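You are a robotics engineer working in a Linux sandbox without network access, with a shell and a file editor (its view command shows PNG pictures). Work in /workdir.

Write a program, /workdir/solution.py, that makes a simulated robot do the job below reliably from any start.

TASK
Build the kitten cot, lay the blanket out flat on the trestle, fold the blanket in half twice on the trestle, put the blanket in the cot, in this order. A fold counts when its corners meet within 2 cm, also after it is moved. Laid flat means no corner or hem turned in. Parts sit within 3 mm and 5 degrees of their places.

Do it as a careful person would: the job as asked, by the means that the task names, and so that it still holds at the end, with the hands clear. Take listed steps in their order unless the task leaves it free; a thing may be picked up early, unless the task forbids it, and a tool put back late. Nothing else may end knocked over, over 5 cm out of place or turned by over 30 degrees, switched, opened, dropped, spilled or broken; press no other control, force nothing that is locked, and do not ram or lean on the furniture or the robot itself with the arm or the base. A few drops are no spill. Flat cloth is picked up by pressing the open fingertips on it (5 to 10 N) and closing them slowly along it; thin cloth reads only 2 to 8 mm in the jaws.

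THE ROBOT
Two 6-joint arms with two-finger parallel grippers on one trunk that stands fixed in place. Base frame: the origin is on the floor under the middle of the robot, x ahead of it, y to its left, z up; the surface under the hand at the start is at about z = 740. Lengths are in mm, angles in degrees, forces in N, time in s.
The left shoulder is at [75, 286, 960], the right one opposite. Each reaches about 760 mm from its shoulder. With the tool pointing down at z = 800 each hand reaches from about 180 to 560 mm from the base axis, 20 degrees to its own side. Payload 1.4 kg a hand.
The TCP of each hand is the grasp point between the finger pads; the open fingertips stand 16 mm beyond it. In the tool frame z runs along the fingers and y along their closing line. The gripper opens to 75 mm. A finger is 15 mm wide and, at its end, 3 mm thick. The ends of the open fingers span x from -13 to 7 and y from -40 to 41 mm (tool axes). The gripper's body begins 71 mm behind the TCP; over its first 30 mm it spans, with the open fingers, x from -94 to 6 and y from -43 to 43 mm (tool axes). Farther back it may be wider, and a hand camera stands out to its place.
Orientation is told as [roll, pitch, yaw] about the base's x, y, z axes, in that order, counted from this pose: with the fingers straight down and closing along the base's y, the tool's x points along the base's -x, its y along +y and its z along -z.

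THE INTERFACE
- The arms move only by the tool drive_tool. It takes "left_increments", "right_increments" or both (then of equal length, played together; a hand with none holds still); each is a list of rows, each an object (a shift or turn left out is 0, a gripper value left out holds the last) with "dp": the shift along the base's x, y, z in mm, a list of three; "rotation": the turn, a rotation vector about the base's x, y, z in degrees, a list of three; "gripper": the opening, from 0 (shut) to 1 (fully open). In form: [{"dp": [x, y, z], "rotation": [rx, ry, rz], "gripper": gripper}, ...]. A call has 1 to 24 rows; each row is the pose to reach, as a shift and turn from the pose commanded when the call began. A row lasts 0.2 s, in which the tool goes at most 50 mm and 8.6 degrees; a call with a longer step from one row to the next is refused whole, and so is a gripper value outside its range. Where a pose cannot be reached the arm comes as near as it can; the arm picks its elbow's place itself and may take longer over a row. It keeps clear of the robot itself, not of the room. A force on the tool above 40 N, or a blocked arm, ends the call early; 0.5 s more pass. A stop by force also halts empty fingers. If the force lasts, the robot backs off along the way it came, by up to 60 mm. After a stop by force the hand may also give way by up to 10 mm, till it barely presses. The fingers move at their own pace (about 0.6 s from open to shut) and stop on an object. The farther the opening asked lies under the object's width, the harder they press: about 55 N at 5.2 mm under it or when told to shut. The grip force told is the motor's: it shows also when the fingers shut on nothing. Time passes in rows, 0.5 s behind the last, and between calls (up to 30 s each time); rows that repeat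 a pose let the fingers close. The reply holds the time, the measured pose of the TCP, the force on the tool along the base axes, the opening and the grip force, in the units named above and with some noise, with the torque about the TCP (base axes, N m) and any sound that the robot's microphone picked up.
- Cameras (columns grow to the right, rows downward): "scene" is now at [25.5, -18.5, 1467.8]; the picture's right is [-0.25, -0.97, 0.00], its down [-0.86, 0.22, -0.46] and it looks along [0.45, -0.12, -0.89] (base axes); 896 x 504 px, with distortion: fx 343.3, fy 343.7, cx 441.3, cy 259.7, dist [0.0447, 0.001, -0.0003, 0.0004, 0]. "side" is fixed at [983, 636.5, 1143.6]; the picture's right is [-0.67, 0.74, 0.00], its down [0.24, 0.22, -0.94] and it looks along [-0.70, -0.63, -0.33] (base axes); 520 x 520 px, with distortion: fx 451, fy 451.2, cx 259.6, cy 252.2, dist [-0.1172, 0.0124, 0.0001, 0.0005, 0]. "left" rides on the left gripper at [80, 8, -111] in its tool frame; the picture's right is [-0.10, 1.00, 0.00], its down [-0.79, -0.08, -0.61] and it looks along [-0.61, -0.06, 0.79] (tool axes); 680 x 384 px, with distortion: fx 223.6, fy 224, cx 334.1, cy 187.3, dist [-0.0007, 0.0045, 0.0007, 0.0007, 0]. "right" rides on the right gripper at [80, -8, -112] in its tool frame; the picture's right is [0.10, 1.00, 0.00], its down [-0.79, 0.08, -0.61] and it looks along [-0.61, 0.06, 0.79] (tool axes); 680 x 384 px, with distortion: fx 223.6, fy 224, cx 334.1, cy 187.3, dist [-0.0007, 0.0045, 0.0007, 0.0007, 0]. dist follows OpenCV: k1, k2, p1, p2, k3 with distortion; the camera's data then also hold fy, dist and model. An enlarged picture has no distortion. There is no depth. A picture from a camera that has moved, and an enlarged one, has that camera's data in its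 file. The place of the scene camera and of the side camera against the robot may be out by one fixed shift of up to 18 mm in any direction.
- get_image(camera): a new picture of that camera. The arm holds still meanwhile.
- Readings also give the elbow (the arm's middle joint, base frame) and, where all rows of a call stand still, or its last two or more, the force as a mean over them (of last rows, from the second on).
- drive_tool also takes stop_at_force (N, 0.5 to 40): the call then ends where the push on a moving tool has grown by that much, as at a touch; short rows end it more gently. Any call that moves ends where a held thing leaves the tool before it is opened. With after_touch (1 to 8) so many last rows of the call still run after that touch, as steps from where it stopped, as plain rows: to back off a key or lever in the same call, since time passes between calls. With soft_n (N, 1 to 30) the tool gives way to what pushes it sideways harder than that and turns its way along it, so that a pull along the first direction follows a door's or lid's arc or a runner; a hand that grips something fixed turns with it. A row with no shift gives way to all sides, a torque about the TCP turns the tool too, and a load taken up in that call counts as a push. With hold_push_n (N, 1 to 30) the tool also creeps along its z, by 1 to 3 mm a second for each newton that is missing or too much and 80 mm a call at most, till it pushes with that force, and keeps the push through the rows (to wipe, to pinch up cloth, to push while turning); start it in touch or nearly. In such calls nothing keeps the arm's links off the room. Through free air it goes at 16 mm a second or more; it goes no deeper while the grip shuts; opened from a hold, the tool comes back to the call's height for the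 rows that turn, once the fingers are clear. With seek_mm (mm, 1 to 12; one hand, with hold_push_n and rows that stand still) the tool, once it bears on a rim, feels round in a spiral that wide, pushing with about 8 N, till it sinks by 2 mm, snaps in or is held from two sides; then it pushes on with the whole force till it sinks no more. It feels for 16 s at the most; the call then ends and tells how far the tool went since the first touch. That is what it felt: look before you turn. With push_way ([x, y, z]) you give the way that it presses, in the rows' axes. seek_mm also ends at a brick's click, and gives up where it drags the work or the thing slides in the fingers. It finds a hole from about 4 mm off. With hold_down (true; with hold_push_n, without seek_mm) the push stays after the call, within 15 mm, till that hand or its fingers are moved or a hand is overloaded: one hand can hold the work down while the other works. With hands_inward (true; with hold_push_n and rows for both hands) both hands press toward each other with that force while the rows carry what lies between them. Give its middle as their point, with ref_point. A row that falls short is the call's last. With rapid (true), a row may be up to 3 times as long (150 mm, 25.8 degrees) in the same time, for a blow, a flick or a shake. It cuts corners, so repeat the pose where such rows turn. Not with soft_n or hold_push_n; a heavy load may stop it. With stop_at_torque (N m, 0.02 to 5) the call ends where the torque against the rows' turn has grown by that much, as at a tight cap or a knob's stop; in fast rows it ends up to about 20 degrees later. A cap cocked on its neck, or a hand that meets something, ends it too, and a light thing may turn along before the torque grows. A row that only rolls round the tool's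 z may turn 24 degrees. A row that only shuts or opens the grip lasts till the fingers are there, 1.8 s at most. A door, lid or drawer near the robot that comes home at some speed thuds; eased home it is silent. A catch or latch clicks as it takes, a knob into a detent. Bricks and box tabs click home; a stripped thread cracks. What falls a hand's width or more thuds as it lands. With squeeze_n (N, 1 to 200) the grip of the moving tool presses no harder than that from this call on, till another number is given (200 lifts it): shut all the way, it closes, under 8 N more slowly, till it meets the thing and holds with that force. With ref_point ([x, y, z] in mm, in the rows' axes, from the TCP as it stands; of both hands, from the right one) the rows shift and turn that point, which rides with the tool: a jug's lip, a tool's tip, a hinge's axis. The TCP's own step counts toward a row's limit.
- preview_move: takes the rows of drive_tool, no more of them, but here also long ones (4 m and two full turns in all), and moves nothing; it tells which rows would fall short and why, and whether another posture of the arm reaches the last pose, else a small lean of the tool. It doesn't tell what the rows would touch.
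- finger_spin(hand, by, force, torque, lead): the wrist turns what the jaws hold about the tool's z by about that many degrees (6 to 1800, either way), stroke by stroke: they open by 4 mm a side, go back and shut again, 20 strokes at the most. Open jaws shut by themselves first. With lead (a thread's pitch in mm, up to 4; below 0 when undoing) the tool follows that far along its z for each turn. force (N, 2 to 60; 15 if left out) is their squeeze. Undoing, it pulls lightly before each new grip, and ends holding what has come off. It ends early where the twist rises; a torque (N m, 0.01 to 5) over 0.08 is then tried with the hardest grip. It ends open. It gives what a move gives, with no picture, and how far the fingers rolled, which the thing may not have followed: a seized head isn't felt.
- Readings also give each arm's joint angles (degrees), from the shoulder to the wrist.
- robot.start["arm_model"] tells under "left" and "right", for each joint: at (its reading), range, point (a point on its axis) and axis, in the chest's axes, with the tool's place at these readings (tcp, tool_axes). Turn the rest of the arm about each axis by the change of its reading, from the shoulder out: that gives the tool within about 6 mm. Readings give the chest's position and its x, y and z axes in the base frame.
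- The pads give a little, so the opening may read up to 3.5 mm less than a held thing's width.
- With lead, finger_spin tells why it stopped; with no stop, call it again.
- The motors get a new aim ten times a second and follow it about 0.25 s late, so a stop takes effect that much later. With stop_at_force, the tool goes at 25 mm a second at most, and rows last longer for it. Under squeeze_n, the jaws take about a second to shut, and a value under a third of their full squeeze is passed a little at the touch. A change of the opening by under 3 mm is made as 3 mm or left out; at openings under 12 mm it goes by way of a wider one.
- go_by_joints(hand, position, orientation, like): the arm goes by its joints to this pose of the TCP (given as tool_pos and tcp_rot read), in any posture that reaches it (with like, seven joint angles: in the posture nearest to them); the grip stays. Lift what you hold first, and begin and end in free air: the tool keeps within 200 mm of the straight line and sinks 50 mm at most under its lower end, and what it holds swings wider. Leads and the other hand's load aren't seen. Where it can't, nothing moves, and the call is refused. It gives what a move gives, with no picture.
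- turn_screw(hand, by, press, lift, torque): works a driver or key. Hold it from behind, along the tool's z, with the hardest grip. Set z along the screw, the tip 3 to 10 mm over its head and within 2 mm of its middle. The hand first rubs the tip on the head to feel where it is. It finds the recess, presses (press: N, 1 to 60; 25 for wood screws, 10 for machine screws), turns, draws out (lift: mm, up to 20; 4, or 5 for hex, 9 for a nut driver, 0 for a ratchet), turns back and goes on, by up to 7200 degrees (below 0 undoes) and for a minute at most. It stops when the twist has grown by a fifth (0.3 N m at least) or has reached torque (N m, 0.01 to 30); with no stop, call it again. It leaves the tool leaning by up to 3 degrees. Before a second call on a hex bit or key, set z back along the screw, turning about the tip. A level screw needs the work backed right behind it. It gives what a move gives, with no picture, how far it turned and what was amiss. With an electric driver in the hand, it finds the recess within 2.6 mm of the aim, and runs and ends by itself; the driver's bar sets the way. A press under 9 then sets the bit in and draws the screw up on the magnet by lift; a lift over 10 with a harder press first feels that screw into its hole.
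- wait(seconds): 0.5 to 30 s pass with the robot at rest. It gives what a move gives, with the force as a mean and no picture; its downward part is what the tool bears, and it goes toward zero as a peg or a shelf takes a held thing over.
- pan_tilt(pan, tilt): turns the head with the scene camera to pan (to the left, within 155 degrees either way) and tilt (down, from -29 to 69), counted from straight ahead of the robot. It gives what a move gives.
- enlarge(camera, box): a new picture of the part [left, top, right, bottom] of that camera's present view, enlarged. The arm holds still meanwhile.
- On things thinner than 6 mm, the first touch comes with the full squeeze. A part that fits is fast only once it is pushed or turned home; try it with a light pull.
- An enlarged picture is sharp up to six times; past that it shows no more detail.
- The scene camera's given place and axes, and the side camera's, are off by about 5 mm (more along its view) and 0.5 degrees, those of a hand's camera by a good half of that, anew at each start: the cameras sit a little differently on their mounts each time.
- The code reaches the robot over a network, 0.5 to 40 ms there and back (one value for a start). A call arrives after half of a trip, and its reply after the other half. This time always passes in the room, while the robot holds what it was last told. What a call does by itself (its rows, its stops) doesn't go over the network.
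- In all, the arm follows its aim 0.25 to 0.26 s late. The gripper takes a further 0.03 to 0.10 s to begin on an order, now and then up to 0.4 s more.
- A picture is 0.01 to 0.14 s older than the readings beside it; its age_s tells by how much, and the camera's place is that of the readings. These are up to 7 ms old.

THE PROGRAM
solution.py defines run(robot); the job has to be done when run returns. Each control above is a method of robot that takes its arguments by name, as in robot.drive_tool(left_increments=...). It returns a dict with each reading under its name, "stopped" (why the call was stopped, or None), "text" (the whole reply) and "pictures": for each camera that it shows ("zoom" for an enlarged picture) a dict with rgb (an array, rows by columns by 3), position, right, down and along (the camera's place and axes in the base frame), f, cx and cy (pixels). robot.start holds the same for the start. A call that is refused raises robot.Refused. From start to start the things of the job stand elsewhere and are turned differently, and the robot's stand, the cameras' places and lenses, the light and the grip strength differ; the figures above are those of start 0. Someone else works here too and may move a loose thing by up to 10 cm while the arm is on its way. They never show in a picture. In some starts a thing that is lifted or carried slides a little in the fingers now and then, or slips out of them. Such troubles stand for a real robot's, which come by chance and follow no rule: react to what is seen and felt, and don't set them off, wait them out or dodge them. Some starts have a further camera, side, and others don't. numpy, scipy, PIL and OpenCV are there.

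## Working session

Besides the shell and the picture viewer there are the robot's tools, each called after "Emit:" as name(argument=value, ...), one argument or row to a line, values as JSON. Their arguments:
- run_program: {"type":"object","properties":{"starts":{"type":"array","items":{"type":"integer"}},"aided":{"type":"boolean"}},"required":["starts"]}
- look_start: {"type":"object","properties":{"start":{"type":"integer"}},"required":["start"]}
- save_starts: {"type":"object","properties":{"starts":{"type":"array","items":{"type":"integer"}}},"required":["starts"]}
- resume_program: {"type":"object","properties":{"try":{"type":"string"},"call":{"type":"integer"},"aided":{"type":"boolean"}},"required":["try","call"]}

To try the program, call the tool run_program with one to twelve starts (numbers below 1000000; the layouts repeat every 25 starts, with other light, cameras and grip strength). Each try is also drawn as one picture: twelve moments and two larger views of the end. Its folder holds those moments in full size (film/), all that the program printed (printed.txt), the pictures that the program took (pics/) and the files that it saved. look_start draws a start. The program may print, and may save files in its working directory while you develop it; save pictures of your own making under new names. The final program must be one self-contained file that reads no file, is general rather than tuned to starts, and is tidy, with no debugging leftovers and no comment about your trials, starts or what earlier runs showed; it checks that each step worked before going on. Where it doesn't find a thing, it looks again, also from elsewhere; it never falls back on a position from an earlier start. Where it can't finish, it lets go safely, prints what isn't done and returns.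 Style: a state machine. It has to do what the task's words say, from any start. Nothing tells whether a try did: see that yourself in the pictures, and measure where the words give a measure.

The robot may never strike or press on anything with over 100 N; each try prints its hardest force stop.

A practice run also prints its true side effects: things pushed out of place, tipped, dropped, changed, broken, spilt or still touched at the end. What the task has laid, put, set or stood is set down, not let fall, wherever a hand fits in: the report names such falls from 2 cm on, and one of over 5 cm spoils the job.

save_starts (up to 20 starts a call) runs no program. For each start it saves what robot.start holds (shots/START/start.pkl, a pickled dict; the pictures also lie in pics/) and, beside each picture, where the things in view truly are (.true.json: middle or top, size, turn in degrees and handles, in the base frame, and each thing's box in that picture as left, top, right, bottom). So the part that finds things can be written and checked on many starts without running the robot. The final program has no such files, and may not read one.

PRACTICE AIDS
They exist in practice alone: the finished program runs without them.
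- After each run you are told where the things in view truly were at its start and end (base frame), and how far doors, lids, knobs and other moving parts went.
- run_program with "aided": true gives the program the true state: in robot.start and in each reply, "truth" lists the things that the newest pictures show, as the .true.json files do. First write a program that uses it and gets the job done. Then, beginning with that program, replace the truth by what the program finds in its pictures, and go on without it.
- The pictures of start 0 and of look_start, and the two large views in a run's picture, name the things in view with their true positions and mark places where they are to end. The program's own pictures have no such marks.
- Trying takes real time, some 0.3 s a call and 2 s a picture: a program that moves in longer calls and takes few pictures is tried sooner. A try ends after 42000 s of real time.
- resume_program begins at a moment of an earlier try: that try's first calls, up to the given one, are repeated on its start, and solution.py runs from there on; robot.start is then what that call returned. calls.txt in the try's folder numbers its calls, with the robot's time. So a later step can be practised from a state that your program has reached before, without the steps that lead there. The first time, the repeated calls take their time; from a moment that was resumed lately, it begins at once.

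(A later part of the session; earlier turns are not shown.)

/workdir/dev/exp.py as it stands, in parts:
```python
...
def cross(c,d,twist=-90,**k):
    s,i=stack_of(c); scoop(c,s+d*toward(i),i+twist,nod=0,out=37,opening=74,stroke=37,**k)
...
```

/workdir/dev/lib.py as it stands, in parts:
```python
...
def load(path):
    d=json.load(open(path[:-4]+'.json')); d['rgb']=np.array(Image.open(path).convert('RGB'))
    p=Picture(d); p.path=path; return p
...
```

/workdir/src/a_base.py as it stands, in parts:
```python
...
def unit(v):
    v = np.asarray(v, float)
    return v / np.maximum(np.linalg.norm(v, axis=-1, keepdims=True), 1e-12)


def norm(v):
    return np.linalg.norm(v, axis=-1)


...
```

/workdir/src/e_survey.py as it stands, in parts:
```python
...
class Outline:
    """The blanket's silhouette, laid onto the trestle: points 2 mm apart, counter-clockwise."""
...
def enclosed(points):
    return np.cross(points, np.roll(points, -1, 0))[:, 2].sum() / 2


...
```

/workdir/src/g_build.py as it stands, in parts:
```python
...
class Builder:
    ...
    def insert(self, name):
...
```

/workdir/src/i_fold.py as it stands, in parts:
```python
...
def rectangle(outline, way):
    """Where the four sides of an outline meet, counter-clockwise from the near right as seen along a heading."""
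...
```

View /tmp/m.jpg

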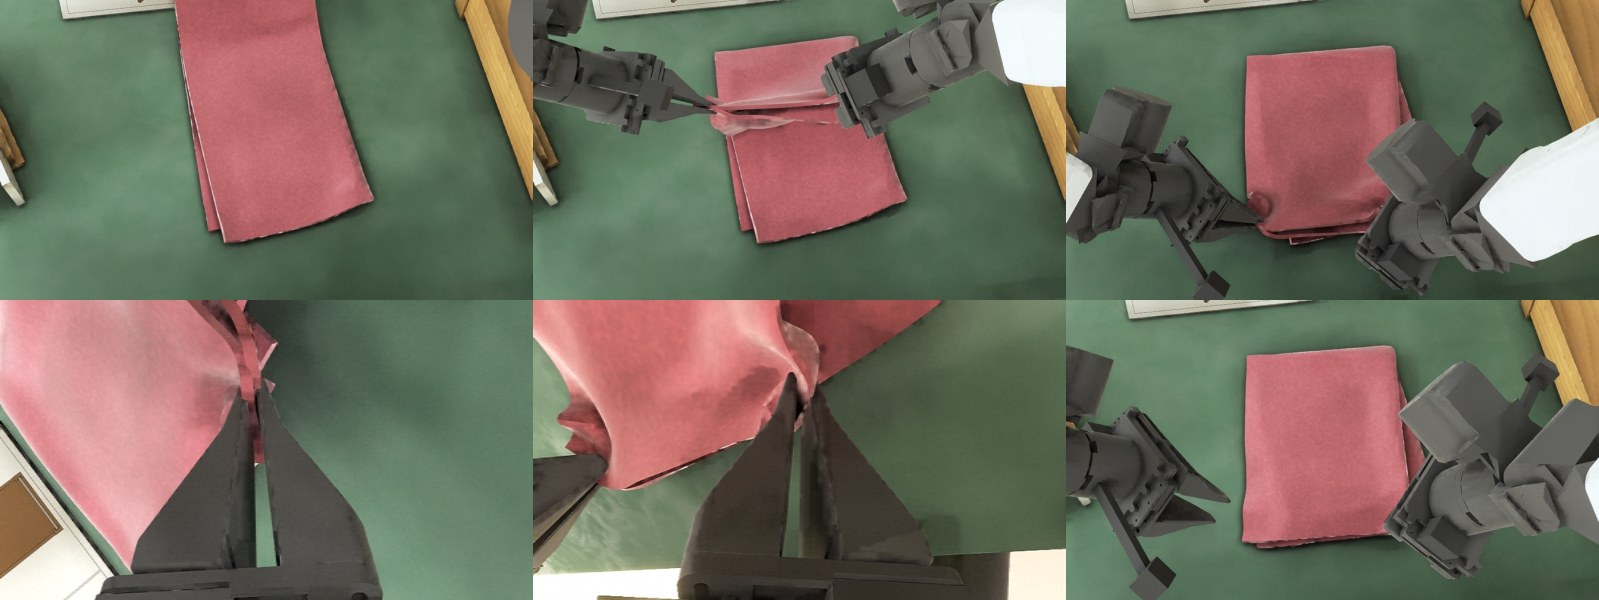

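```bash
cd /workdir; cat dev/off_cloth.py dev/off_fold.py dev/topview.py; cat src/g_build.py
```

```text
import sys; sys.path.insert(0,'/workdir/dev')
import lib
from lib import *
out=[]
lib.trace=lambda *a,**k: out.append(' '.join(map(fmt,a))) if a[0] in('spot',) else None
def ready(s):
    g,sc=offline(s); c=Cloth(g,sc); sc.seated=list(BOARDS); home=sc.cot
    c.choose_spot(shift(-100*sc.table[:3,1])@home)
    d=Boxes([(c.spot,np.r_[HEM-500*EZ,HEM+500*EZ])]).distance(apply(home,COT_RIM)).min()
    sc.cot=shift(-np.clip(45-d,0,100)*sc.table[:3,1])@home; sc.boards={n:sc.cot@SEATS[n] for n in BOARDS}; sc.expect_blanket(apply(c.spot,HEM)); sc.home=home
    return g,sc,c
if __name__=='__main__':
  for s in map(int,sys.argv[1:]):
    out.clear(); g,sc,c=ready(s); t=time.time()
    out.append('cot %s %d rack %s'%(c.local(sc.home[:3,3])[:2].astype(int),wrap(heading(sc.home[:3,1])-c.way()),c.local(sc.rack[:3,3])[:2].astype(int)))
    c.span=lambda: min(490,Cloth.span(c))
    for what in ('near','far'):
        try:
            k=1 if what=='far' else -1
            c.pinch({h:corner_nip(c.at(k*190,SIDE[h]*260),c.way(-SIDE[h]*(90+45*k))).facing(c.way()) for h in HANDS},c.line([(100,LONG,400)]))
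            c.stretch(); c.lay(c.spot@shift(SHORT/2+c.run_up,0,0),{h:SIDE[h]*250 for h in HANDS},375,SHORT+c.run_up-15); c.let_go({h:c.way(135*SIDE[h]) for h in HANDS})
        except Trouble as e: out.append('TROUBLE %s %s %s'%(what,e,[(t.name,t.lineno) for t in traceback.extract_tb(e.__traceback__)[1:2]])); c.flips={}
    print(s,round(g.robot.t),round(time.time()-t,1),' | '.join(re.sub(r'\s+',' ',o) for o in dict.fromkeys(out))[:420],flush=True)
import sys; sys.path.insert(0,'/workdir/dev')
from off_cloth import *
import lib
lib.trace=lambda *a,**k:None
for s in map(int,sys.argv[1:]):
    try:
        g,sc,c=ready(s); t=time.time()
        R=np.array([c.at(x,y) for x,y in ((-195,-258),(195,-258),(195,258),(-195,258))])
        f=Fold(R,{'left':1,'right':-1},1,SHORT/2-45); e1=c.effort(f.nips,f.course())
        R=np.array([c.at(x,y) for x,y in ((-150,-258),(50,-258),(50,258),(-150,258))]); drag=np.clip(-170-R[1,1],30,LONG/2-25)
        e2=[c.effort(f.nips,f.course()) for f in [Fold(np.roll(R,1,0),{'left':k,'right':-k},2,drag) for k in (1,-1)]]
        print(s,c.spot[:2,3],int(c.way()),round(e1,1),np.array(e2),round(time.time()-t,1),sc.cot[:2,3])
        F=Folder(c); F.tuck_in(np.array([at_height((c.at(x,0)[0],y),740) for x,y in ((-150,R[1,1]+drag),(50,R[1,1]+drag),(50,R[1,1]+drag+260),(-150,R[1,1]+drag+260))]))
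    except Trouble as e: print(s,e,[(t.name,t.lineno) for t in traceback.extract_tb(e.__traceback__)[1:3]])
import sys; sys.path.insert(0,'/workdir/dev')
from lib import *
K=0.2
def px(p): p=np.asarray(p,float); return np.stack([190-K*p[...,1],250-K*p[...,0]],-1)
def poly(im,p,c,fill=False):
    h=cv2.convexHull((px(p)*16).astype(np.int32)); cv2.polylines(im,[h],True,c,1,cv2.LINE_AA,4)
def top(s,sc,c=None):
    im=np.full((270,380,3),255,np.uint8)
    poly(im,apply(sc.table,block((-370,370),(-690,690),[0])),(0,140,0))
    poly(im,apply(sc.cot,COT_RIM),(180,110,0)); poly(im,apply(sc.rack,RACK),(0,0,0)); poly(im,apply(sc.leaflet,LEAFLET[0]),(120,120,120)); poly(im,BEAM,(150,150,150))
    for h in HANDS: cv2.circle(im,tuple(px(ARM_BASE[h]).astype(int)),int(600*K),(190,190,255),1,cv2.LINE_AA)
    if c: poly(im,apply(c.spot,HEM),(220,0,60))
    return label(im,s)
if __name__=='__main__':
    trace=lambda *a,**k:None
    import lib; lib.trace=trace; ims=[]
    for s in range(25):
        g,sc=offline(s); c=Cloth(g,sc); sc.boards={}; c.choose_spot(shift(-100*sc.table[:3,1])@sc.cot); ims.append(top(s,sc,c)); print(s,c.spot[:2,3],round(c.way()),'table',sc.table[:2,3],round(heading(sc.table[:3,0])),'run',c.run_up)
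    mosaic(ims,5)


# ---------------------------------------------------------------- building the cot

ENTRY = POST_TOP - COT_FLOOR
FEET = block((-138, 138), (-SLOT_Y, SLOT_Y), [0])
FOOT_ENDS = block((-BOARD_HALF, BOARD_HALF), [0], [0])
FOOT_MARKS = block((-134, -80, 80, 134), [0], (0, 40))
JAWS, STAND_OFF = 34.0, shift(-70 * EZ)


def plate_grasps(xs, zs, tilts):
    """Tool poses that close on the faces of an upright plate, in the plate's frame."""
    x, z, tilt, flip = np.array(list(itertools.product(xs, zs, tilts, (0, 180))), float).T
    return frame(about(1, np.radians(tilt)) @ DOWN @ about(2, np.radians(flip)), np.c_[x, 0 * x, z])


def on_board(name, points):
    flat = points.reshape(-1, 3)[:, ::2]
    hulls = [cv2.convexHull(part[:, ::2].astype(np.float32))[:, 0] for part in BOARDS[name]]
    return np.any([within(hull, flat) for hull in hulls], 0).reshape(points.shape[:-1])


def board_points(name, step):
    points = block(np.linspace(-130, 130, round(260 / step) + 1), [0], np.arange(4, 150, step))
    return points[on_board(name, points)]


def board_grasps(name):
    """The grasps that have the pads on a board and keep its edge off the palm."""
    grasps = plate_grasps(range(-120, 121, 15), range(22, 135, 9), range(-96, 97, 12))
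    pads = apply(grasps, [(6, 0, 17), (-6, 0, 17), (6, 0, -8), (-14, 0, -8)])
    grasps = grasps[(on_board(name, pads) & ((norm(pads - PAW) > 22) | (name != "headboard"))).all(1)]
    x, _, z = np.moveaxis((board_points(name, 7) - grasps[:, None, :3, 3]) @ grasps[:, :3, :3], -1, 0)
    return grasps[(z > np.where((x > -112) & (x < 22), -42, -85)).all(1)]


def strain(rig, hand, poses, boxes, opening=JAWS, margin=2.0):
    """How near tool poses are to the arm's limits and to obstacles; infinite where they can't be taken."""
    joints, slack = rig.solve(hand, poses)
    costs, fits = np.full(slack.shape, np.inf), slack > 3
    room = clearance(arm_balls(hand, joints[fits], opening), boxes) - margin
    costs[fits] = np.where(room > 0, (np.maximum(14 - slack[fits], 0) / 6) ** 2 + (np.maximum(10 - room, 0) / 8) ** 2, np.inf)
    return costs


def insecurity(name, grasps, ups=EZ):
    """How far off centre grasps are, and how little a board may slide down in them."""
    above = apply(grasps, [6 * EZ]) + np.c_[[16, 24, 32, 40]] * np.reshape(ups, (-1, 1, 3))
    spare = on_board(name, above - 6 * EX) & on_board(name, above + 6 * EX)
    return (grasps[:, 0, 3] / 110) ** 2 + 0.3 * (~spare).sum(1) ** 2


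def grasp_costs(rig, hand, name, place, grasps, lift, boxes):
    """The cost of taking a board from a place, or setting it down there, with each grasp."""
    poses = np.array([place @ grasps, shift(lift * EZ) @ place @ grasps, place @ grasps @ STAND_OFF])
    costs = np.full(len(grasps), np.inf)
    fits = (solve_arm(hand, poses)[1] > 3).all(0)
    costs[fits] = strain(rig, hand, poses[:, fits], boxes).max(0) + insecurity(name, grasps[fits])
    return costs


def drags(rng, count, longest):
    """Random pulls on the cot's rails: where each takes hold, and the cot's poses as it slides."""
    holds = np.c_[rng.choice([-141.5, 141.5], count), np.clip(rng.uniform(-200, 200, count), -130, 130), np.full(count, 50)]
    pulls = about(2, rng.uniform(0, 2 * np.pi, count))[..., 0] * longest / 4 * np.sqrt(rng.random((count, 1)))
    angles = np.cross(holds, pulls)[:, 2] / 195 ** 2
    step = frame(about(2, angles / 2)) @ frame(about(2, angles / 2), pulls)
    return holds, np.stack([np.linalg.matrix_power(step, k) for k in range(5)], 1)


def tilted(end, push, low, high, sway=(0, 0)):
    """A board's pose from its seat: pushed toward one end; that end and the other so high over the posts and so far aside."""
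    slopes = np.degrees(end * np.array([0, high - low, sway[0] - sway[1]]) / BOARD_HALF / 2)
    return frame(turn(slopes), (end * push, np.mean(sway), ENTRY + (low + high) / 2))


def crowding(first, second):
    """How much two hands on one board are in each other's way."""
    balls = hand_balls(JAWS)
    return (np.maximum(40 - between(*((apply(grips, balls[:, :3]), balls[:, 3]) for grips in (first, second))), 0) / 12) ** 2


def draw_lots(rng, costs, count):
    weights = np.exp(costs.min() - costs)
    return rng.choice(len(costs), count, p=weights / weights.sum())


class Builder:
    """Takes the boards from the rack, passes them from hand to hand and slides them into the cot's posts."""

    def __init__(self, rig, scene):
        self.rig, self.scene, self.rng = rig, scene, np.random.default_rng(0)
        self.grasps = {name: board_grasps(name) for name in BOARDS}
        self.holder = self.grip = None

    def approach(self, hand, pose, boxes):
        self.rig.travel({hand: pose @ STAND_OFF}, boxes, {hand: JAWS})

    def take(self, hand, pose):
        """Moves the open fingers over a board or a rail and closes them; tells whether they hold it."""
        rig = self.rig
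        rig.move({hand: pose @ STAND_OFF}, bias=rig.sag([hand]), rows=2, more=True)
        rig.move({hand: pose}, pace=0.5)
        rig.settle([hand], 2.5, 2)
        rig.stay([hand], {hand: 0})
        trace("took", hand, rig.gap(hand), (inverse(pose) @ rig.pose(hand))[:3, 3])
        if 4 < rig.gap(hand) < 15:
            return True
        self.release(hand)
        return False

    def release(self, hand):
        rig = self.rig
        rig.move({hand: rig.pose(hand)}, bias=unbiased([hand]), more=True)
        rig.stay([hand], {hand: JAWS}, more=True)
        rig.load[hand] = ()
        rig.move({hand: rig.goal[hand] @ STAND_OFF})

    def drag_cot(self, cost_of, count):
        """Slides the cot by a rail to the pose of least cost that one pull can bring it to."""
        rig, scene = self.rig, self.scene
        holds, slides = drags(self.rng, count, 100)
        ends, around = scene.cot @ slides[:, -1], scene.boxes("cot", "table", *scene.seated)
        fits = scene.on_table(apply(ends, FEET), 12).all(1) & (around.distance(apply(ends, COT_RIM)).min(1) > 8)
        holds, slides, options = holds[fits], slides[fits], []
        costs = np.array([cost_of(end) for end in ends[fits]])
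        for i, hand in itertools.product(np.argsort(costs)[:25], set(HANDS) - {self.holder}):
            grasps = frame(turn(EZ, 90), holds[i]) @ plate_grasps([0], [0], range(-60, 61, 10))
            poses = scene.cot @ slides[i][:, None] @ grasps
            digging = poses[0, :, :3, 2] @ unit(poses[-1, 0, :3, 3] - poses[0, 0, :3, 3])
            strains = (strain(rig, hand, poses[0], scene.boxes("blanket"), margin=0)
                       + strain(rig, hand, np.r_[poses, poses @ STAND_OFF], scene.boxes("cot", "blanket", *scene.seated)).max(0)
                       + (1 + grasps[:, 2, 2]) + 20 * np.maximum(digging, 0) ** 2)
            options.append((costs[i] + 0.3 * strains.min(), hand, poses[:, np.argmin(strains)]))
        cost, hand, poses = min(options, key=lambda option: option[0], default=(np.inf, None, None))
        if not np.isfinite(cost):
            raise Trouble("the cot can't be brought within reach")
        goal = poses[-1] @ inverse(poses[0]) @ scene.cot
        trace("drag", hand, cost, poses[0, :3, 3], poses[0, :3, 2], "to", goal[:3, 3], heading(goal[:3, 0]))
        scene.make_way(hand, poses)
        self.approach(hand, poses[0], scene.boxes())
        before = scene.cot
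        scene.find_cot()
        if apart(before, scene.cot)[0] < 5 and self.take(hand, poses[0]):
            rig.move({hand: poses[1:]}, pace=0.25)
            rig.settle([hand], 4, 3)
            self.release(hand)
        scene.find_cot()

    def seat_costs(self, name, hand, cot, grasps):
        boxes = self.scene.boxes("cot", name, *self.scene.seated) + Boxes((cot, part) for part in COT_BOXES)
        return grasp_costs(self.rig, hand, name, cot @ SEATS[name], grasps, ENTRY + 14, boxes)

    def bring_within_reach(self, name):
        def reach(cot):
            cramped = max(62 - BODY.distance(apply(cot @ SEATS[name], FOOT_MARKS + 90 * EZ)).min(), 0) / 8
            return cramped + min(np.sort(self.seat_costs(name, hand, cot, self.grasps[name]))[3] for hand in HANDS)

        scene = self.scene
        for allowed in (1.8, 2.6, 3.0, 3.5, 4.5):
            trace("reach", reach(scene.cot))
            if reach(scene.cot) < allowed:
                return
            self.drag_cot(lambda cot: reach(cot) + norm(apply(cot, FEET) - apply(scene.cot, FEET)).max() / 200,
                          300 if np.isfinite(reach(scene.cot)) else 1500)
        raise Trouble("the posts stay out of reach")

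    def meeting_costs(self, name, places, grips):
        """How awkward it is for both hands to hold a board in each of these poses."""
        scene, eye = self.scene, self.rig.view.eye
        solved = {hand: self.rig.solve(hand, places @ [grip, grip @ STAND_OFF]) for hand, grip in grips.items()}
        slack = np.min([slack for _, slack in solved.values()], (0, 1))
        fits = np.flatnonzero(slack > 6)[:1500]
        costs, places = np.full(len(places), np.inf), places[fits]
        balls = [arm_balls(hand, solved[hand][0][0, fits], JAWS) for hand in HANDS]
        points, boxes = apply(places, board_points(name, 45)), scene.boxes()
        backed = [arm_balls(hand, solved[hand][0][1, fits], JAWS) for hand in reversed(HANDS)]
        room = np.min([between(*balls), *map(between, balls, backed), boxes.distance(points).min(1)]
                      + [clearance(b, boxes) for b in balls + backed], 0)
        behind = eye + (points - eye) * (eye[2] - TABLE_Z) / (eye[2] - points[..., 2:])
        seen = ((np.minimum(*(sight(eye, behind, b) for b in balls)) > 5) & (behind[..., 0] > 220)
                & scene.on_table(behind) & (scene.boxes("table", "cot", "blanket").distance(behind) > 20))
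        facing = np.abs((places[:, :3, 1] * unit(places[:, :3, 3] - eye)).sum(1))
        costs[fits] = ((np.maximum(40 - room, 0) / 12) ** 2 + (np.maximum(22 - slack[fits], 0) / 8) ** 2
                       + 3 * (1 - seen.mean(1)) + 4 * np.maximum(0.45 - facing, 0) + 1 - places[:, 2, 2]
                       + 0.5 * (1 - places[:, :3, 0] @ scene.cot[:3, 0])
                       + 0.5 * sum(insecurity(name, grip[fits], places[:, 2, :3]) for grip in grips.values()))
        return costs

    def meeting(self, name, hand, grips, costs):
        """The best way to pass a board on: its cost, the giver's grip, the board's pose and the taker's grip."""
        cot, rng, count, grasps = self.scene.cot, self.rng, 40000, self.grasps[name]
        ends = self.seat_costs(name, OTHER[hand], cot, grasps)
        if ends.min() > max(4.5, self.seat_costs(name, hand, cot, grasps).min()):
            wanted = self.meeting(name, OTHER[hand], grasps, 3 * insecurity(name, grasps))[1]
            ends = 8 + (norm(apply(grasps, HAND_MARKS) - apply(wanted, HAND_MARKS)).max(1) / 30) ** 2
        i, j = np.unique([draw_lots(rng, costs / 5, 20000), draw_lots(rng, ends / 5, 20000)], axis=1)
        costs = costs[i] + ends[j]
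        pairs = draw_lots(rng, costs + crowding(grips[i], grasps[j]), count)
        draws = rng.uniform((240, -250, 860, -35, -35, -180), (460, 250, 1020, 35, 35, 180), (count, 6))
        for spread in (1.0, 0.6, 0.3, 0.0):
            places = frame(Rotation.from_euler("xyz", draws[:, 3:], True).as_matrix(), draws[:, :3])
            totals = costs[pairs] + self.meeting_costs(name, places, {hand: grips[i[pairs]], OTHER[hand]: grasps[j[pairs]]})
            best = np.repeat(np.argsort(totals)[:40], 25)
            pairs, draws = pairs[best], draws[best] + spread * rng.normal(0, (30, 30, 20, 8, 8, 10), (len(best), 6))
        return totals[best[0]], grips[i[pairs[0]]], places[best[0]], grasps[j[pairs[0]]]

    def hold(self, name, hand, grip):
        self.holder, self.grip = hand, grip
        points = apply(inverse(grip), board_points(name, 28))
        self.rig.load[hand] = np.c_[points, np.full(len(points), 8)]

    def watch(self, name, lookout=None):
        """Measures how the board sits in the hand."""
        rig, hand = self.rig, self.holder
        if rig.gap(hand) < 4:
            raise Trouble("the %s slipped out" % name)
        guess = rig.pose(hand) @ inverse(self.grip)
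        pose = self.scene.see_board(name, guess, ((0.5, 6, 0.5), (10, 1.5, 10)), lookout)
        if pose is not None:
            grip = inverse(pose) @ rig.pose(hand)
            if ((pose - guess) @ self.grip)[2, 3] < 10 and abs(grip[1, 3]) < 11:
                self.hold(name, hand, grip)

    def fetch(self, name):
        rig, scene, grasps, options = self.rig, self.scene, self.grasps[name], []
        place = scene.boards[name]
        lift = 50 if place[2, 3] < TABLE_Z + 18 else TABLE_Z + POST_TOP + 20 - place[2, 3]
        for hand in HANDS:
            costs = grasp_costs(rig, hand, name, place, grasps, lift, scene.boxes(name))
            if np.isfinite(costs).any():
                direct = costs + self.seat_costs(name, hand, scene.cot, grasps)
                cost, grip, _, _ = self.meeting(name, hand, grasps, costs)
                options += [(direct.min(), hand, grasps[np.argmin(direct)]), (cost + 1, hand, grip)]
        cost, hand, grip = min(options, key=lambda option: option[0], default=(np.inf, None, None))
        if not np.isfinite(cost):
            raise Trouble("the %s is out of reach" % name)
        trace("fetch", name, hand, cost, grip[:3, 3], grip[:3, 2])
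        scene.make_way(hand, [place @ grip])
        self.approach(hand, place @ grip, scene.boxes())
        seen = scene.see_board(name, place, ((1, 0.3, 3), (10, 10, 1)))
        if (seen is not None and apart(seen, place)[0] > 12) or not self.take(hand, place @ grip):
            raise Trouble("the %s is not where it was" % name)
        del scene.boards[name]
        self.hold(name, hand, inverse(place) @ rig.pose(hand))
        rig.move({hand: shift(lift * EZ) @ rig.goal[hand]}, pace=0.25, bias={hand: rig.lean(hand, 2 * EZ)})
        self.watch(name)

    def can_insert(self, name):
        return self.seat_costs(name, self.holder, self.scene.cot, self.grip[None])[0] < 7

    def pass_on(self, name):
        rig, scene, giver, taker = self.rig, self.scene, self.holder, OTHER[self.holder]
        cost, _, place, grip = self.meeting(name, giver, self.grip[None], np.zeros(1))
        if cost > 25:
            raise Trouble("the hands can't meet")
        trace("meeting", cost, place[:3, 3], place[:3, 0], place[:3, 2], grip[:3, 3], grip[:3, 2])
        scene.make_way(giver, [place @ self.grip])
        rig.travel({giver: place @ self.grip}, scene.boxes())
        self.watch(name)
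        rig.move({giver: place @ self.grip}, bias=rig.sag([giver]))
        self.approach(taker, place @ grip, scene.boxes())
        self.watch(name)
        place = rig.pose(giver) @ inverse(self.grip)
        if not self.take(taker, place @ grip):
            raise Trouble("the other hand missed the %s" % name)
        self.hold(name, taker, self.grip @ inverse(rig.pose(giver)) @ rig.pose(taker))
        self.release(giver)
        scene.rest([giver], 2)

    def feet(self, name):
        """How far the two ends of the held board's foot are from their places, in the cot's axes."""
        pose = inverse(self.scene.cot @ SEATS[name]) @ self.rig.pose(self.holder) @ inverse(self.grip)
        return apply(pose, FOOT_ENDS) - FOOT_ENDS

    def post_lookout(self, name):
        """Puts the free hand where its camera sees the foot of the held board and both posts."""
        rig, scene, hand = self.rig, self.scene, OTHER[self.holder]
        seat, view = scene.cot @ SEATS[name], rig.hand_views[hand]
        marks = apply(seat, FOOT_MARKS * (1, 1, 2) + ENTRY * EZ)
        fingers = hand_balls(75.0)[len(HAND_BALLS):]
        open_view = (~shade(view, (fingers[:, :3], fingers[:, 3]), 4)).view(np.uint8)
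        joints = self.rng.uniform((-45, -10, 25, -70, -70, -100), (45, 85, 140, 75, 70, 100), (60000, 6))
        joints[:, 0] += heading(seat[:3, 3] - ARM_BASE[hand])
        tools = tool_pose(hand, joints)
        eyes = apply(tools, [view.eye])
        ways = unit(apply(inverse(seat), eyes[:, 0]) - ENTRY * EZ)
        pixels = view.pixels((marks - tools[:, None, :3, 3]) @ tools[:, :3, :3])
        costs = (norm(eyes[:, 0] - seat[:3, 3]) / 250 + 12 * np.maximum(0.65 - np.abs(ways[:, 1]), 0) ** 2
                 + 10 * (ways[:, 2] - 0.38) ** 2 + 20 * (tools[:, 2, 3] < TABLE_Z + 90)
                 + 20 * ~view.shows(pixels, 60).all(1) + 12 * (1 - sample(open_view, pixels).mean(1))
                 + 2 * (norm(eyes[:, 0] - apply(rig.goal[hand], view.eye)) < 70))
        fits = np.argsort(costs)[:800]
        joints, eyes, costs = joints[fits], eyes[fits], costs[fits]
        own = arm_balls(hand, joints)
        room, seen = clearance(own, scene.boxes()), sight(eyes, marks, own)
        for height in (0, ENTRY + 25):
            posture = solve_arm(self.holder, seat @ shift(height * EZ) @ self.grip)[0]
            room = np.minimum(room, between(own, arm_balls(self.holder, posture, JAWS, rig.load[self.holder])) - 25)
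            seen = np.minimum(seen, sight(eyes, marks, arm_balls(self.holder, posture, 9)))
        costs += (np.maximum(50 - room, 0) / 12) ** 2 + 6 * (seen < 6).mean(1)
        trace("lookout", costs.min(), apply(inverse(seat), eyes[np.argmin(costs), 0]), room[np.argmin(costs)], seen[np.argmin(costs)].min())
        rig.travel({hand: tool_pose(hand, joints[np.argmin(costs)])}, scene.boxes(), {hand: 75})

    def bring(self, name, poses, **options):
        """Moves the held board through poses that are given from its seat."""
        self.rig.move({self.holder: self.scene.cot @ SEATS[name] @ poses @ self.grip}, **options)

    def line_up(self, name, end, push, low, high):
        """Brings the board to a pose over the slots as exactly as the soft joints allow."""
        rig, hand, pose = self.rig, self.holder, tilted(end, push, low, high)
        self.bring(name, pose, pace=0.3)
        self.watch(name, OTHER[hand])
        for _ in range(4):
            self.bring(name, pose, bias=rig.sag([hand], 0.7))
            trace("feet", self.feet(name).ravel())
            if (np.abs(self.feet(name) + FOOT_ENDS - apply(pose, FOOT_ENDS)) < (2.5, 1.7, 4)).all():
                break

    def slide_in(self, name):
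        """Sets first one end of the board into its slot, then the other, and lowers it; tells whether it is down."""
        rig, hand, aim = self.rig, self.holder, 0.0
        wiggle = np.c_[np.linspace(0, 1, 12), 4.5 * np.sin(np.arange(1, 13) * np.pi / 2)]
        for attempt in range(8):
            if attempt > 1:
                self.scene.find_cot()
            back, aside = self.rng.uniform((3, -3), (9, 3)) if attempt > 2 else (4.5, 0)
            self.watch(name, OTHER[hand])
            feet = self.feet(name)
            inside = feet[:, 2] < ENTRY - 10
            trace("state", feet.ravel(), board=name)
            if (np.abs(feet[inside, :2]) > (11, 6)).any():
                self.bring(name, tilted(1, 0, 20, 20), pace=0.3)
            elif feet[:, 2].max() < 8:
                return True
            elif inside.all():
                for height in (feet[:, 2].min() - 12, 4, -2, -4):
                    if self.feet(name)[:, 2].max() > 4:
                        self.bring(name, shift(max(height, -4) * EZ), pace=0.15, bias=rig.sag([hand], 0.5))
            elif inside.any():
                end = 1 if inside[1] else -1
                self.line_up(name, end, 1, -24, 8)
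                self.bring(name, [tilted(end, 4, -26, 4 - 32 * share, (0, aside + sway)) for share, sway in wiggle], rows=14)
            else:
                end = 1 if self.grip[0, 3] > 20 else -1
                aim = np.clip(aim - 0.7 * feet[(end + 1) // 2, 1] + aside, -4, 4) * (attempt > 0)
                self.line_up(name, end, -back, 8, 40)
                self.bring(name, [tilted(end, back * (share - 1), 4 - 28 * share, 36 - 26 * share, (aim + sway, aim + sway))
                                  for share, sway in wiggle], rows=14)
        return False

    def insert(self, name):
        rig, scene, hand = self.rig, self.scene, self.holder
        scene.make_way(hand, [scene.cot @ SEATS[name] @ self.grip])
        rig.travel({hand: scene.cot @ SEATS[name] @ tilted(1, 0, 40, 40) @ self.grip}, scene.boxes())
        scene.find_cot()
        rig.stay([hand], bias=rig.sag([hand]), more=True)
        self.post_lookout(name)
        if not self.slide_in(name):
            raise Trouble("the %s does not go into the posts" % name)
        scene.rest([OTHER[hand]], 2)
        self.release(hand)
        self.holder, scene.boards[name] = None, scene.cot @ SEATS[name]

    def check_seat(self, name):
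        scene = self.scene
        scene.step_aside(HANDS, apply(scene.boards[name], board_points(name, 45)))
        scene.find_cot()
        seat = scene.cot @ SEATS[name]
        pose = scene.see_board(name, seat, ((0.5, 5, 0.3), (2, 0.7, 10)))
        if pose is None:
            raise Trouble("the %s is not in its posts" % name)
        scene.boards[name] = pose
        trace("seat", *apart(pose, seat), board=name)
        if np.less(apart(pose, seat), (6, 1.8)).all():
            scene.seated.append(name)
        return name in scene.seated

    def build(self, name):
        self.bring_within_reach(name)
        self.fetch(name)
        for _ in range(3):
            if self.can_insert(name):
                break
            self.pass_on(name)
        self.insert(name)
        self.check_seat(name)
```

```bash
cd /workdir; cp -r src bak/src_h; cat src/c_room.py; timeout 500 python3 dev/topview.py
```

```text
# ---------------------------------------------------------------- clearances

class Boxes:
    """A set of obstacles, each given as a pose and the points that it spans there."""

    def __init__(self, items):
        self.items = list(items)

    def __add__(self, other):
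        return Boxes(self.items + other.items)

    def distance(self, points):
        nearest = np.full(np.shape(points)[:-1], 1e3)
        for pose, corners in self.items:
            low, high = corners.min(0), corners.max(0)
            beyond = np.abs(apply(inverse(pose), points) - (low + high) / 2) - (high - low) / 2
            nearest = np.minimum(nearest, norm(np.maximum(beyond, 0)) + np.minimum(beyond.max(-1), 0))
        return nearest

    def solids(self):
        return [apply(pose, corners) for pose, corners in self.items]


BEAM = block((-100, 160), (-402, 402), (840, 900))
BODY = Boxes((np.eye(4), part) for part in (block((-100, 170), (-412, 412), (830, 910)),
                                            block((-90, 0), (-45, 45), (0, 1600)),
                                            block((-90, 80), (-80, 100), (1430, 1600))))
TABLE_TOP = Boxes([(np.eye(4), block((-2000, 2000), (-2000, 2000), (0, TABLE_Z)))])
FINGER_BALLS = np.array([(0, 2, 11, 5), (-5, 3, -2, 8), (-5, 6, -24, 11), (-28, 5, -20, 9),
                         (-8, 11, -48, 14), (-45, 11, -46, 14), (-82, 11, -52, 14)], float)
HAND_BALLS = np.array([(-15, 25, -78, 22), (-15, -25, -78, 22), (-73, 25, -80, 25), (-73, -25, -80, 25),
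                       (-44, 0, -115, 34), (-50, 0, -166, 44), (86, 0, -120, 22), (40, 0, -120, 12)], float)
LINK_BALLS = np.array([(0, 0.25, 0, 36), (0, 0.45, 0, 36), (0, 0.65, 0, 38), (0, 0.83, 0, 43), (1, 0, 0, 48),
                       (1, 0.14, 30, 48), (1, 0.28, 48, 52), (1, 0.47, 35, 40), (1, 0.65, 22, 33),
                       (1, 0.82, 11, 33), (2, 0, 0, 45), (2, 0.85, 45, 34)])


def hand_balls(gap):
    return np.concatenate([HAND_BALLS] + [(FINGER_BALLS + (0, gap / 2, 0, 0)) * (1, s, 1, 1) for s in (-1, 1)])


def arm_balls(hand, joints, gap=75.0, load=(), fingers=True):
    """Centres and radii of balls that cover the arm, its hand and a load (balls in the tool's frame)."""
    points, pose = arm_points(hand, joints)
    local = np.r_[hand_balls(gap) if fingers else HAND_BALLS, np.reshape(load, (-1, 4))]
    link, share = LINK_BALLS[:, 0].astype(int), LINK_BALLS[:, 1:2]
    spans = np.diff(points, axis=-2)[..., link, :]
    crooks = np.cross(unit(spans), about(2, np.radians(joints[..., :1]))[..., 1])
    centres = points[..., link, :] + share * spans + LINK_BALLS[:, 2:3] * crooks
    return np.concatenate([centres, apply(pose, local[:, :3])], -2), np.r_[LINK_BALLS[:, 3], local[:, 3]]


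def clearance(balls, boxes):
    return (boxes.distance(balls[0]) - balls[1]).min(-1)


def between(first, second):
    """The least distance between two sets of balls."""
    distances = norm(first[0][..., :, None, :] - second[0][..., None, :, :])
    return (distances - first[1][:, None] - second[1]).min((-1, -2))


def sight(eye, points, balls):
    """For each point, by how much the line of sight to it passes the balls."""
    rays, centres = unit(points - eye), balls[0] - eye
    along = np.clip(rays @ np.swapaxes(centres, -1, -2), 40, norm(points - eye)[..., None])
    return (norm(centres[..., None, :, :] - along[..., None] * rays[..., None, :]) - balls[1]).min(-1)


def shade(picture, balls, grow=0.0):
    """The pixels that balls hide."""
    mask = np.zeros(picture.size[::-1], np.uint8)
    ahead = (balls[0] - picture.eye) @ picture.pose[:3, 2] > balls[1] + grow + 10
    for centre, radius in zip(balls[0][ahead], balls[1][ahead]):
        ray = unit(centre - picture.eye)
        across = unit(np.cross(ray, picture.pose[:3, 0] + 0.01))
        rim = Rotation.from_rotvec(np.outer(np.arange(12) * np.pi / 6, ray)).apply(across * (radius + grow))
        cv2.fillConvexPoly(mask, hull_of(picture, centre + rim)[1].astype(np.int32), 1)
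    return mask.view(bool)
0 [424. -90.] 0 table [530.   0.] 0 run 20
1 [432. -52.] 0 table [580. -50.] 0 run 50
2 [ 506. -134.] 0 table [ 630. -100.] 0 run 50
3 [493.7 238.9] 36 table [481. 410.] 45 run 0
4 [ 420. -132.] 0 table [580. -50.] 0 run 50
5 [426. -40.] 0 table [580.  50.] 0 run 50
6 [521.7 219.4] 45 table [516. 375.] 45 run 0
7 [ 468. -184.] 0 table [ 580. -150.] 0 run 50
8 [540.  260.4] 45 table [516. 375.] 45 run 25
9 [ 414. -120.] 0 table [ 580. -150.] 0 run 10
10 [418. -90.] 0 table [530.   0.] 0 run 15
11 [ 494. -134.] 0 table [ 630. -100.] 0 run 50
12 [ 482. -150.] 0 table [ 630. -100.] 0 run 35
13 [432.   0.] 0 table [580.  50.] 0 run 35
14 [ 414. -124.] 0 table [580. -50.] 0 run 10
15 [470. -62.] 0 table [ 630. -100.] 0 run 25
16 [438. -24.] 0 table [580.  50.] 0 run 50
17 [426. -32.] 0 table [580.  50.] 0 run 20
18 [420.  -4.] 0 table [580. -50.] 0 run 20
19 [ 420. -196.] 0 table [ 580. -250.] 0 run 15
20 [ 482. -134.] 0 table [ 630. -100.] 0 run 40
21 [ 432. -224.] 0 table [ 580. -150.] 0 run 50
22 [426. -32.] 0 table [580.  50.] 0 run 20
23 [382.  -8.] 0 table [ 530. -150.] 0 run 0
24 [376.   2.] 0 table [ 530. -100.] 0 run 0
```

View /tmp/m.png

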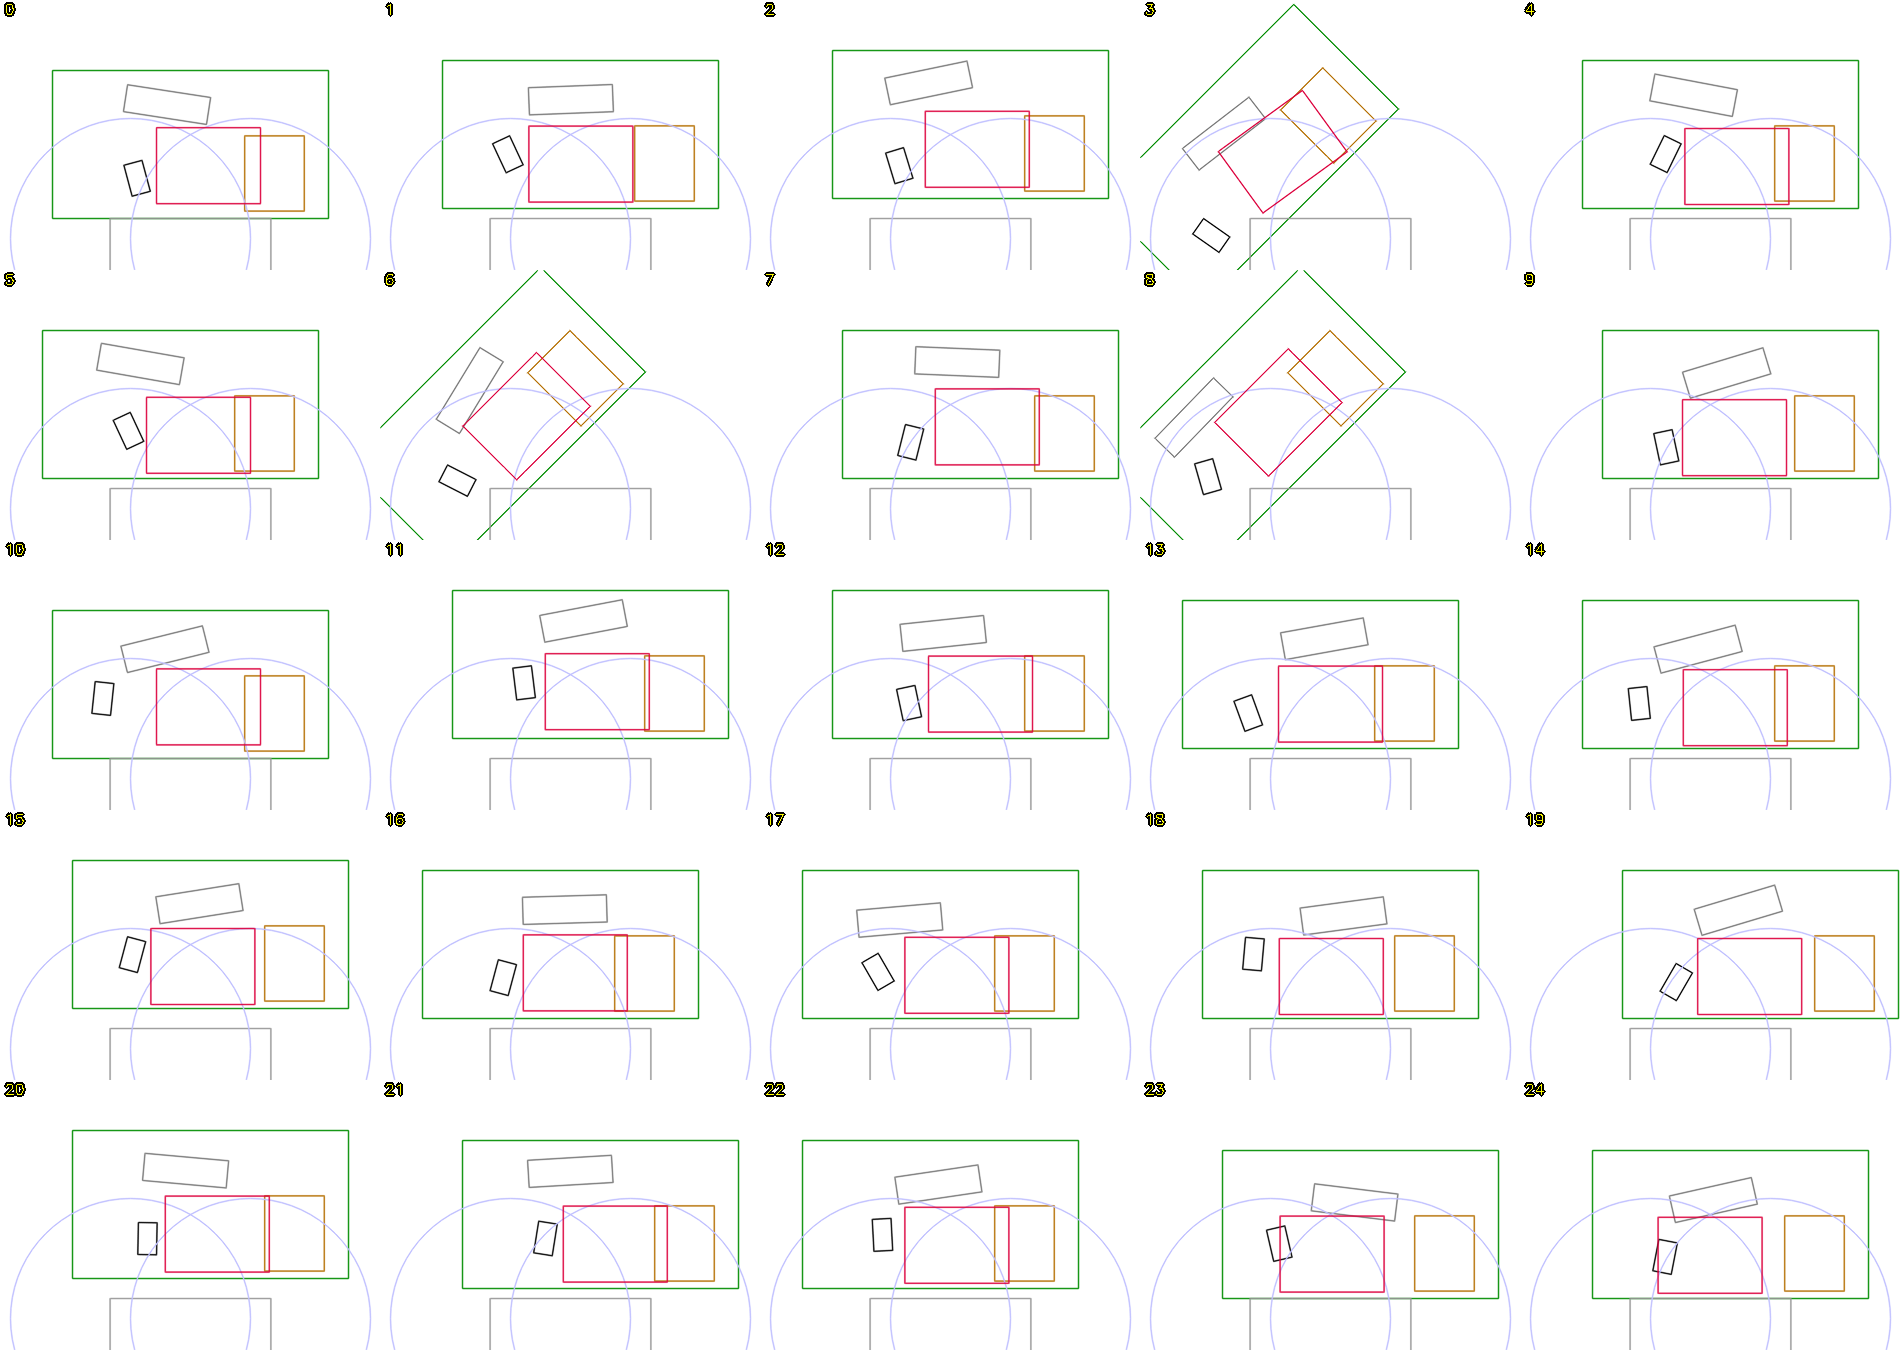

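```bash
cd /workdir; cat > /tmp/fl.py <<'E'
import sys; sys.path.insert(0,'/workdir/dev')
from lib import *
for f in sorted(glob.glob('runs/018_start*/o*.pkl')):
    n,pts,T=pickle.load(open(f,'rb'))
    if enclosed(pts)<0.9*LONG*SHORT: continue
    o=Outline.__new__(Outline); o.points=pts
    try: R=rectangle(o,0)
    except Exception as e: print(f,'ERR'); continue
    sides=np.roll(R,-1,0)-R; dents=np.abs(np.cross(unit(sides),pts[:,None]-R)[...,2]).min(1)
    C=np.array(T['own_corners']); 
    if C[:,2].max()>752: continue
    print(f[9:],'area %.3f'%(enclosed(pts)/LONG/SHORT),norm(sides).astype(int),'dent',int(dents.max()),'gap',norm(pts[:,None,:2]-R[:,:2]).min(0).astype(int),'true',norm(C[:,None,:2]-R[:,:2]).min(0).astype(int),C[:,2].astype(int)-740,T['lies_open'])
E
python3 /tmp/fl.py; for s in 0 1 2 7 10 11 12 13 16 21; do echo -n "$s: "; tail -1 runs/018_start$s/log.txt | cut -c1-100; done; ls -d runs/018*; grep -h "TROUBLE\|EXC" runs/018*/log.txt | cut -c1-220
```

```text
start0/o112.pkl area 1.019 [384 514 397 517] dent 8 gap [ 5  6 10  3] true [ 6 11 15 14] [ 7  3  5 11] 0.99
start0/o113.pkl area 1.019 [384 514 397 517] dent 8 gap [5 6 9 3] true [ 6 10 15 14] [ 7  3  5 11] 0.99
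start1/o077.pkl area 1.021 [391 514 395 514] dent 11 gap [ 1  7 12  2] true [ 5 10 38 14] [ 3 10 12  3] 0.99
start1/o078.pkl area 1.021 [391 514 396 514] dent 11 gap [ 1  7 13  2] true [ 5 11 38 14] [ 3 10 12  3] 0.99
start10/o098.pkl area 0.979 [375 518 389 495] dent 13 gap [ 2 11  9 16] true [12  4  5 21] [3 7 3 4] 0.95
start12/o114.pkl area 0.959 [395 515 372 510] dent 43 gap [ 9  5  9 50] true [  4   5   7 132] [ 3  3  3 10] 0.94
start12/o136.pkl area 1.015 [397 511 385 513] dent 6 gap [3 7 7 3] true [ 4 11  5 12] [ 3 12  3  3] 0.99
start12/o137.pkl area 1.015 [397 511 385 513] dent 6 gap [3 6 7 3] true [ 4 11  5 12] [ 3 12  3  3] 0.99
start16/o197.pkl area 1.004 [397 512 381 508] dent 9 gap [11 10  6  5] true [12  3  3  3] [ 3 11  3  3] 0.97
start16/o198.pkl area 1.004 [397 512 380 508] dent 10 gap [11 10  6  5] true [12  3  3  4] [ 3 11  3  3] 0.97
start19/o057.pkl area 0.987 [384 510 392 502] dent 29 gap [ 1 34 14  4] true [ 6 68 15 10] [3 8 7 3] 0.95
start19/o066.pkl area 0.991 [376 519 392 505] dent 23 gap [ 0 28 12  1] true [ 7 60 14  9] [4 8 4 3] 0.96
start19/o083.pkl area 0.949 [352 517 384 513] dent 31 gap [44  4  8  6] true [106   3  11  13] [5 3 3 9] 0.94
start2/o164.pkl area 1.020 [395 511 388 516] dent 10 gap [0 7 7 6] true [ 4  5 11 10] [3 3 3 8] 0.99
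start2/o165.pkl area 1.020 [395 511 388 515] dent 10 gap [0 7 7 5] true [ 4  5 11 10] [3 3 3 8] 0.99
start21/o124.pkl area 1.022 [394 512 390 516] dent 8 gap [5 7 6 0] true [ 5  2  5 10] [ 3  3  3 12] 1.0
start21/o125.pkl area 1.022 [394 512 389 516] dent 8 gap [5 7 6 0] true [ 5  2  4 10] [ 3  3  3 12] 1.0
start7/o102.pkl area 0.943 [399 471 386 481] dent 13 gap [ 7  6 18  1] true [ 5  4 70 15] [ 3 10  3  3] 0.91
start7/o145.pkl area 1.021 [388 513 401 508] dent 8 gap [0 8 8 5] true [ 7  8  7 11] [3 3 3 3] 0.99
start7/o146.pkl area 1.021 [388 513 402 508] dent 8 gap [0 8 8 6] true [ 8  8  8 11] [3 3 3 3] 0.99
0: EXC Stopped('stopped in row 5 (left hand): the held thing left the tool; the commanded pose is now t
1: EXC Trouble('miss') [('run', 20), ('gfold', 14)]
2: EXC Stopped('a pose was out of reach') [('run', 20), ('hfold', 32), ('pinch', 98), ('move', 153), ('
7: EXC Trouble('miss') [('run', 18), ('hfold', 33)]
10: checkpoint 149
11: EXC Trouble('the blanket is out of reach') [('run', 18), ('gfold', 13), ('pinch', 93), ('plan', 80)]
12: EXC Stopped('stopped in row 20 (left hand): the force on the tool passed its limit at 50 N (the read
13: EXC Trouble('miss') [('run', 20), ('hfold', 33)]
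16: EXC Trouble('the blanket is out of reach') [('run', 18), ('gfold', 13), ('pinch', 93), ('plan', 80)]
21: EXC Trouble('miss') [('run', 18), ('hfold', 33)]
runs/018_start0
runs/018_start1
runs/018_start10
runs/018_start11
runs/018_start12
runs/018_start13
runs/018_start16
runs/018_start19
runs/018_start2
runs/018_start21
runs/018_start4
runs/018_start7
TROUBLE the fingers got no hold of the blanket [('spread', 265), ('take_by_the_tail', 205), ('take', 195), ('grab', 185)]
TROUBLE a pose was out of reach [('spread', 266), ('lay_out', 225), ('lay', 148), ('move', 153), ('play', 115), ('_send', 138)]
EXC Stopped('stopped in row 5 (left hand): the held thing left the tool; the commanded pose is now the measured one') [('run', 18), ('gfold', 20), ('move', 153), ('play', 115), ('_send', 138)]
EXC Trouble('miss') [('run', 20), ('gfold', 14)]
TROUBLE the blanket is out of reach [('spread', 266), ('lay_out', 238), ('take', 195), ('grab', 182), ('pinch', 93), ('plan', 80)]
TROUBLE the blanket is not in sight [('spread', 266), ('lay_out', 229), ('look', 72), ('find_blanket', 371), ('__init__', 54)]
EXC Trouble('the blanket is out of reach') [('run', 18), ('gfold', 13), ('pinch', 93), ('plan', 80)]
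TROUBLE stopped in row 1 (left hand): the held thing left the tool; the commanded pose is now the measured one [('spread', 266), ('lay_out', 223), ('stretch', 127), ('carry', 112), ('move', 153), ('play', 115), ('_send',
EXC Stopped('stopped in row 20 (left hand): the force on the tool passed its limit at 50 N (the readings are from after the stop) (forearm on the other arm); the commanded pose is now the measured one') [('run', 18), ('h
EXC Trouble('miss') [('run', 20), ('hfold', 33)]
TROUBLE no long edge of the blanket was found [('spread', 266), ('lay_out', 240)]
EXC Trouble('the blanket is out of reach') [('run', 18), ('gfold', 13), ('pinch', 93), ('plan', 80)]
TROUBLE the fingers got no hold of the blanket [('spread', 263), ('take', 195), ('grab', 185)]
TROUBLE no long edge of the blanket was found [('spread', 266), ('lay_out', 240)]
EXC Stopped('a pose was out of reach') [('run', 20), ('hfold', 32), ('pinch', 98), ('move', 153), ('play', 115), ('_send', 138)]
TROUBLE stopped in row 10 (right hand): the held thing left the tool; the commanded pose is now the measured one [('spread', 266), ('lay_out', 223), ('stretch', 127), ('carry', 112), ('move', 153), ('play', 115), ('_send
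EXC Trouble('miss') [('run', 18), ('hfold', 33)]
TROUBLE the fingers got no hold of the blanket [('spread', 266), ('lay_out', 238), ('take', 195), ('grab', 185)]
TROUBLE a pose was out of reach [('spread', 265), ('take_by_the_tail', 210), ('take', 195), ('grab', 182), ('pinch', 101), ('stay', 157), ('move', 153), ('play', 115), ('_send', 138)]
TROUBLE stopped in row 6 (left hand): the held thing left the tool; the commanded pose is now the measured one [('spread', 266), ('lay_out', 223), ('stretch', 127), ('carry', 112), ('move', 153), ('play', 115), ('_send',
EXC Trouble('miss') [('run', 18), ('hfold', 33)]
```

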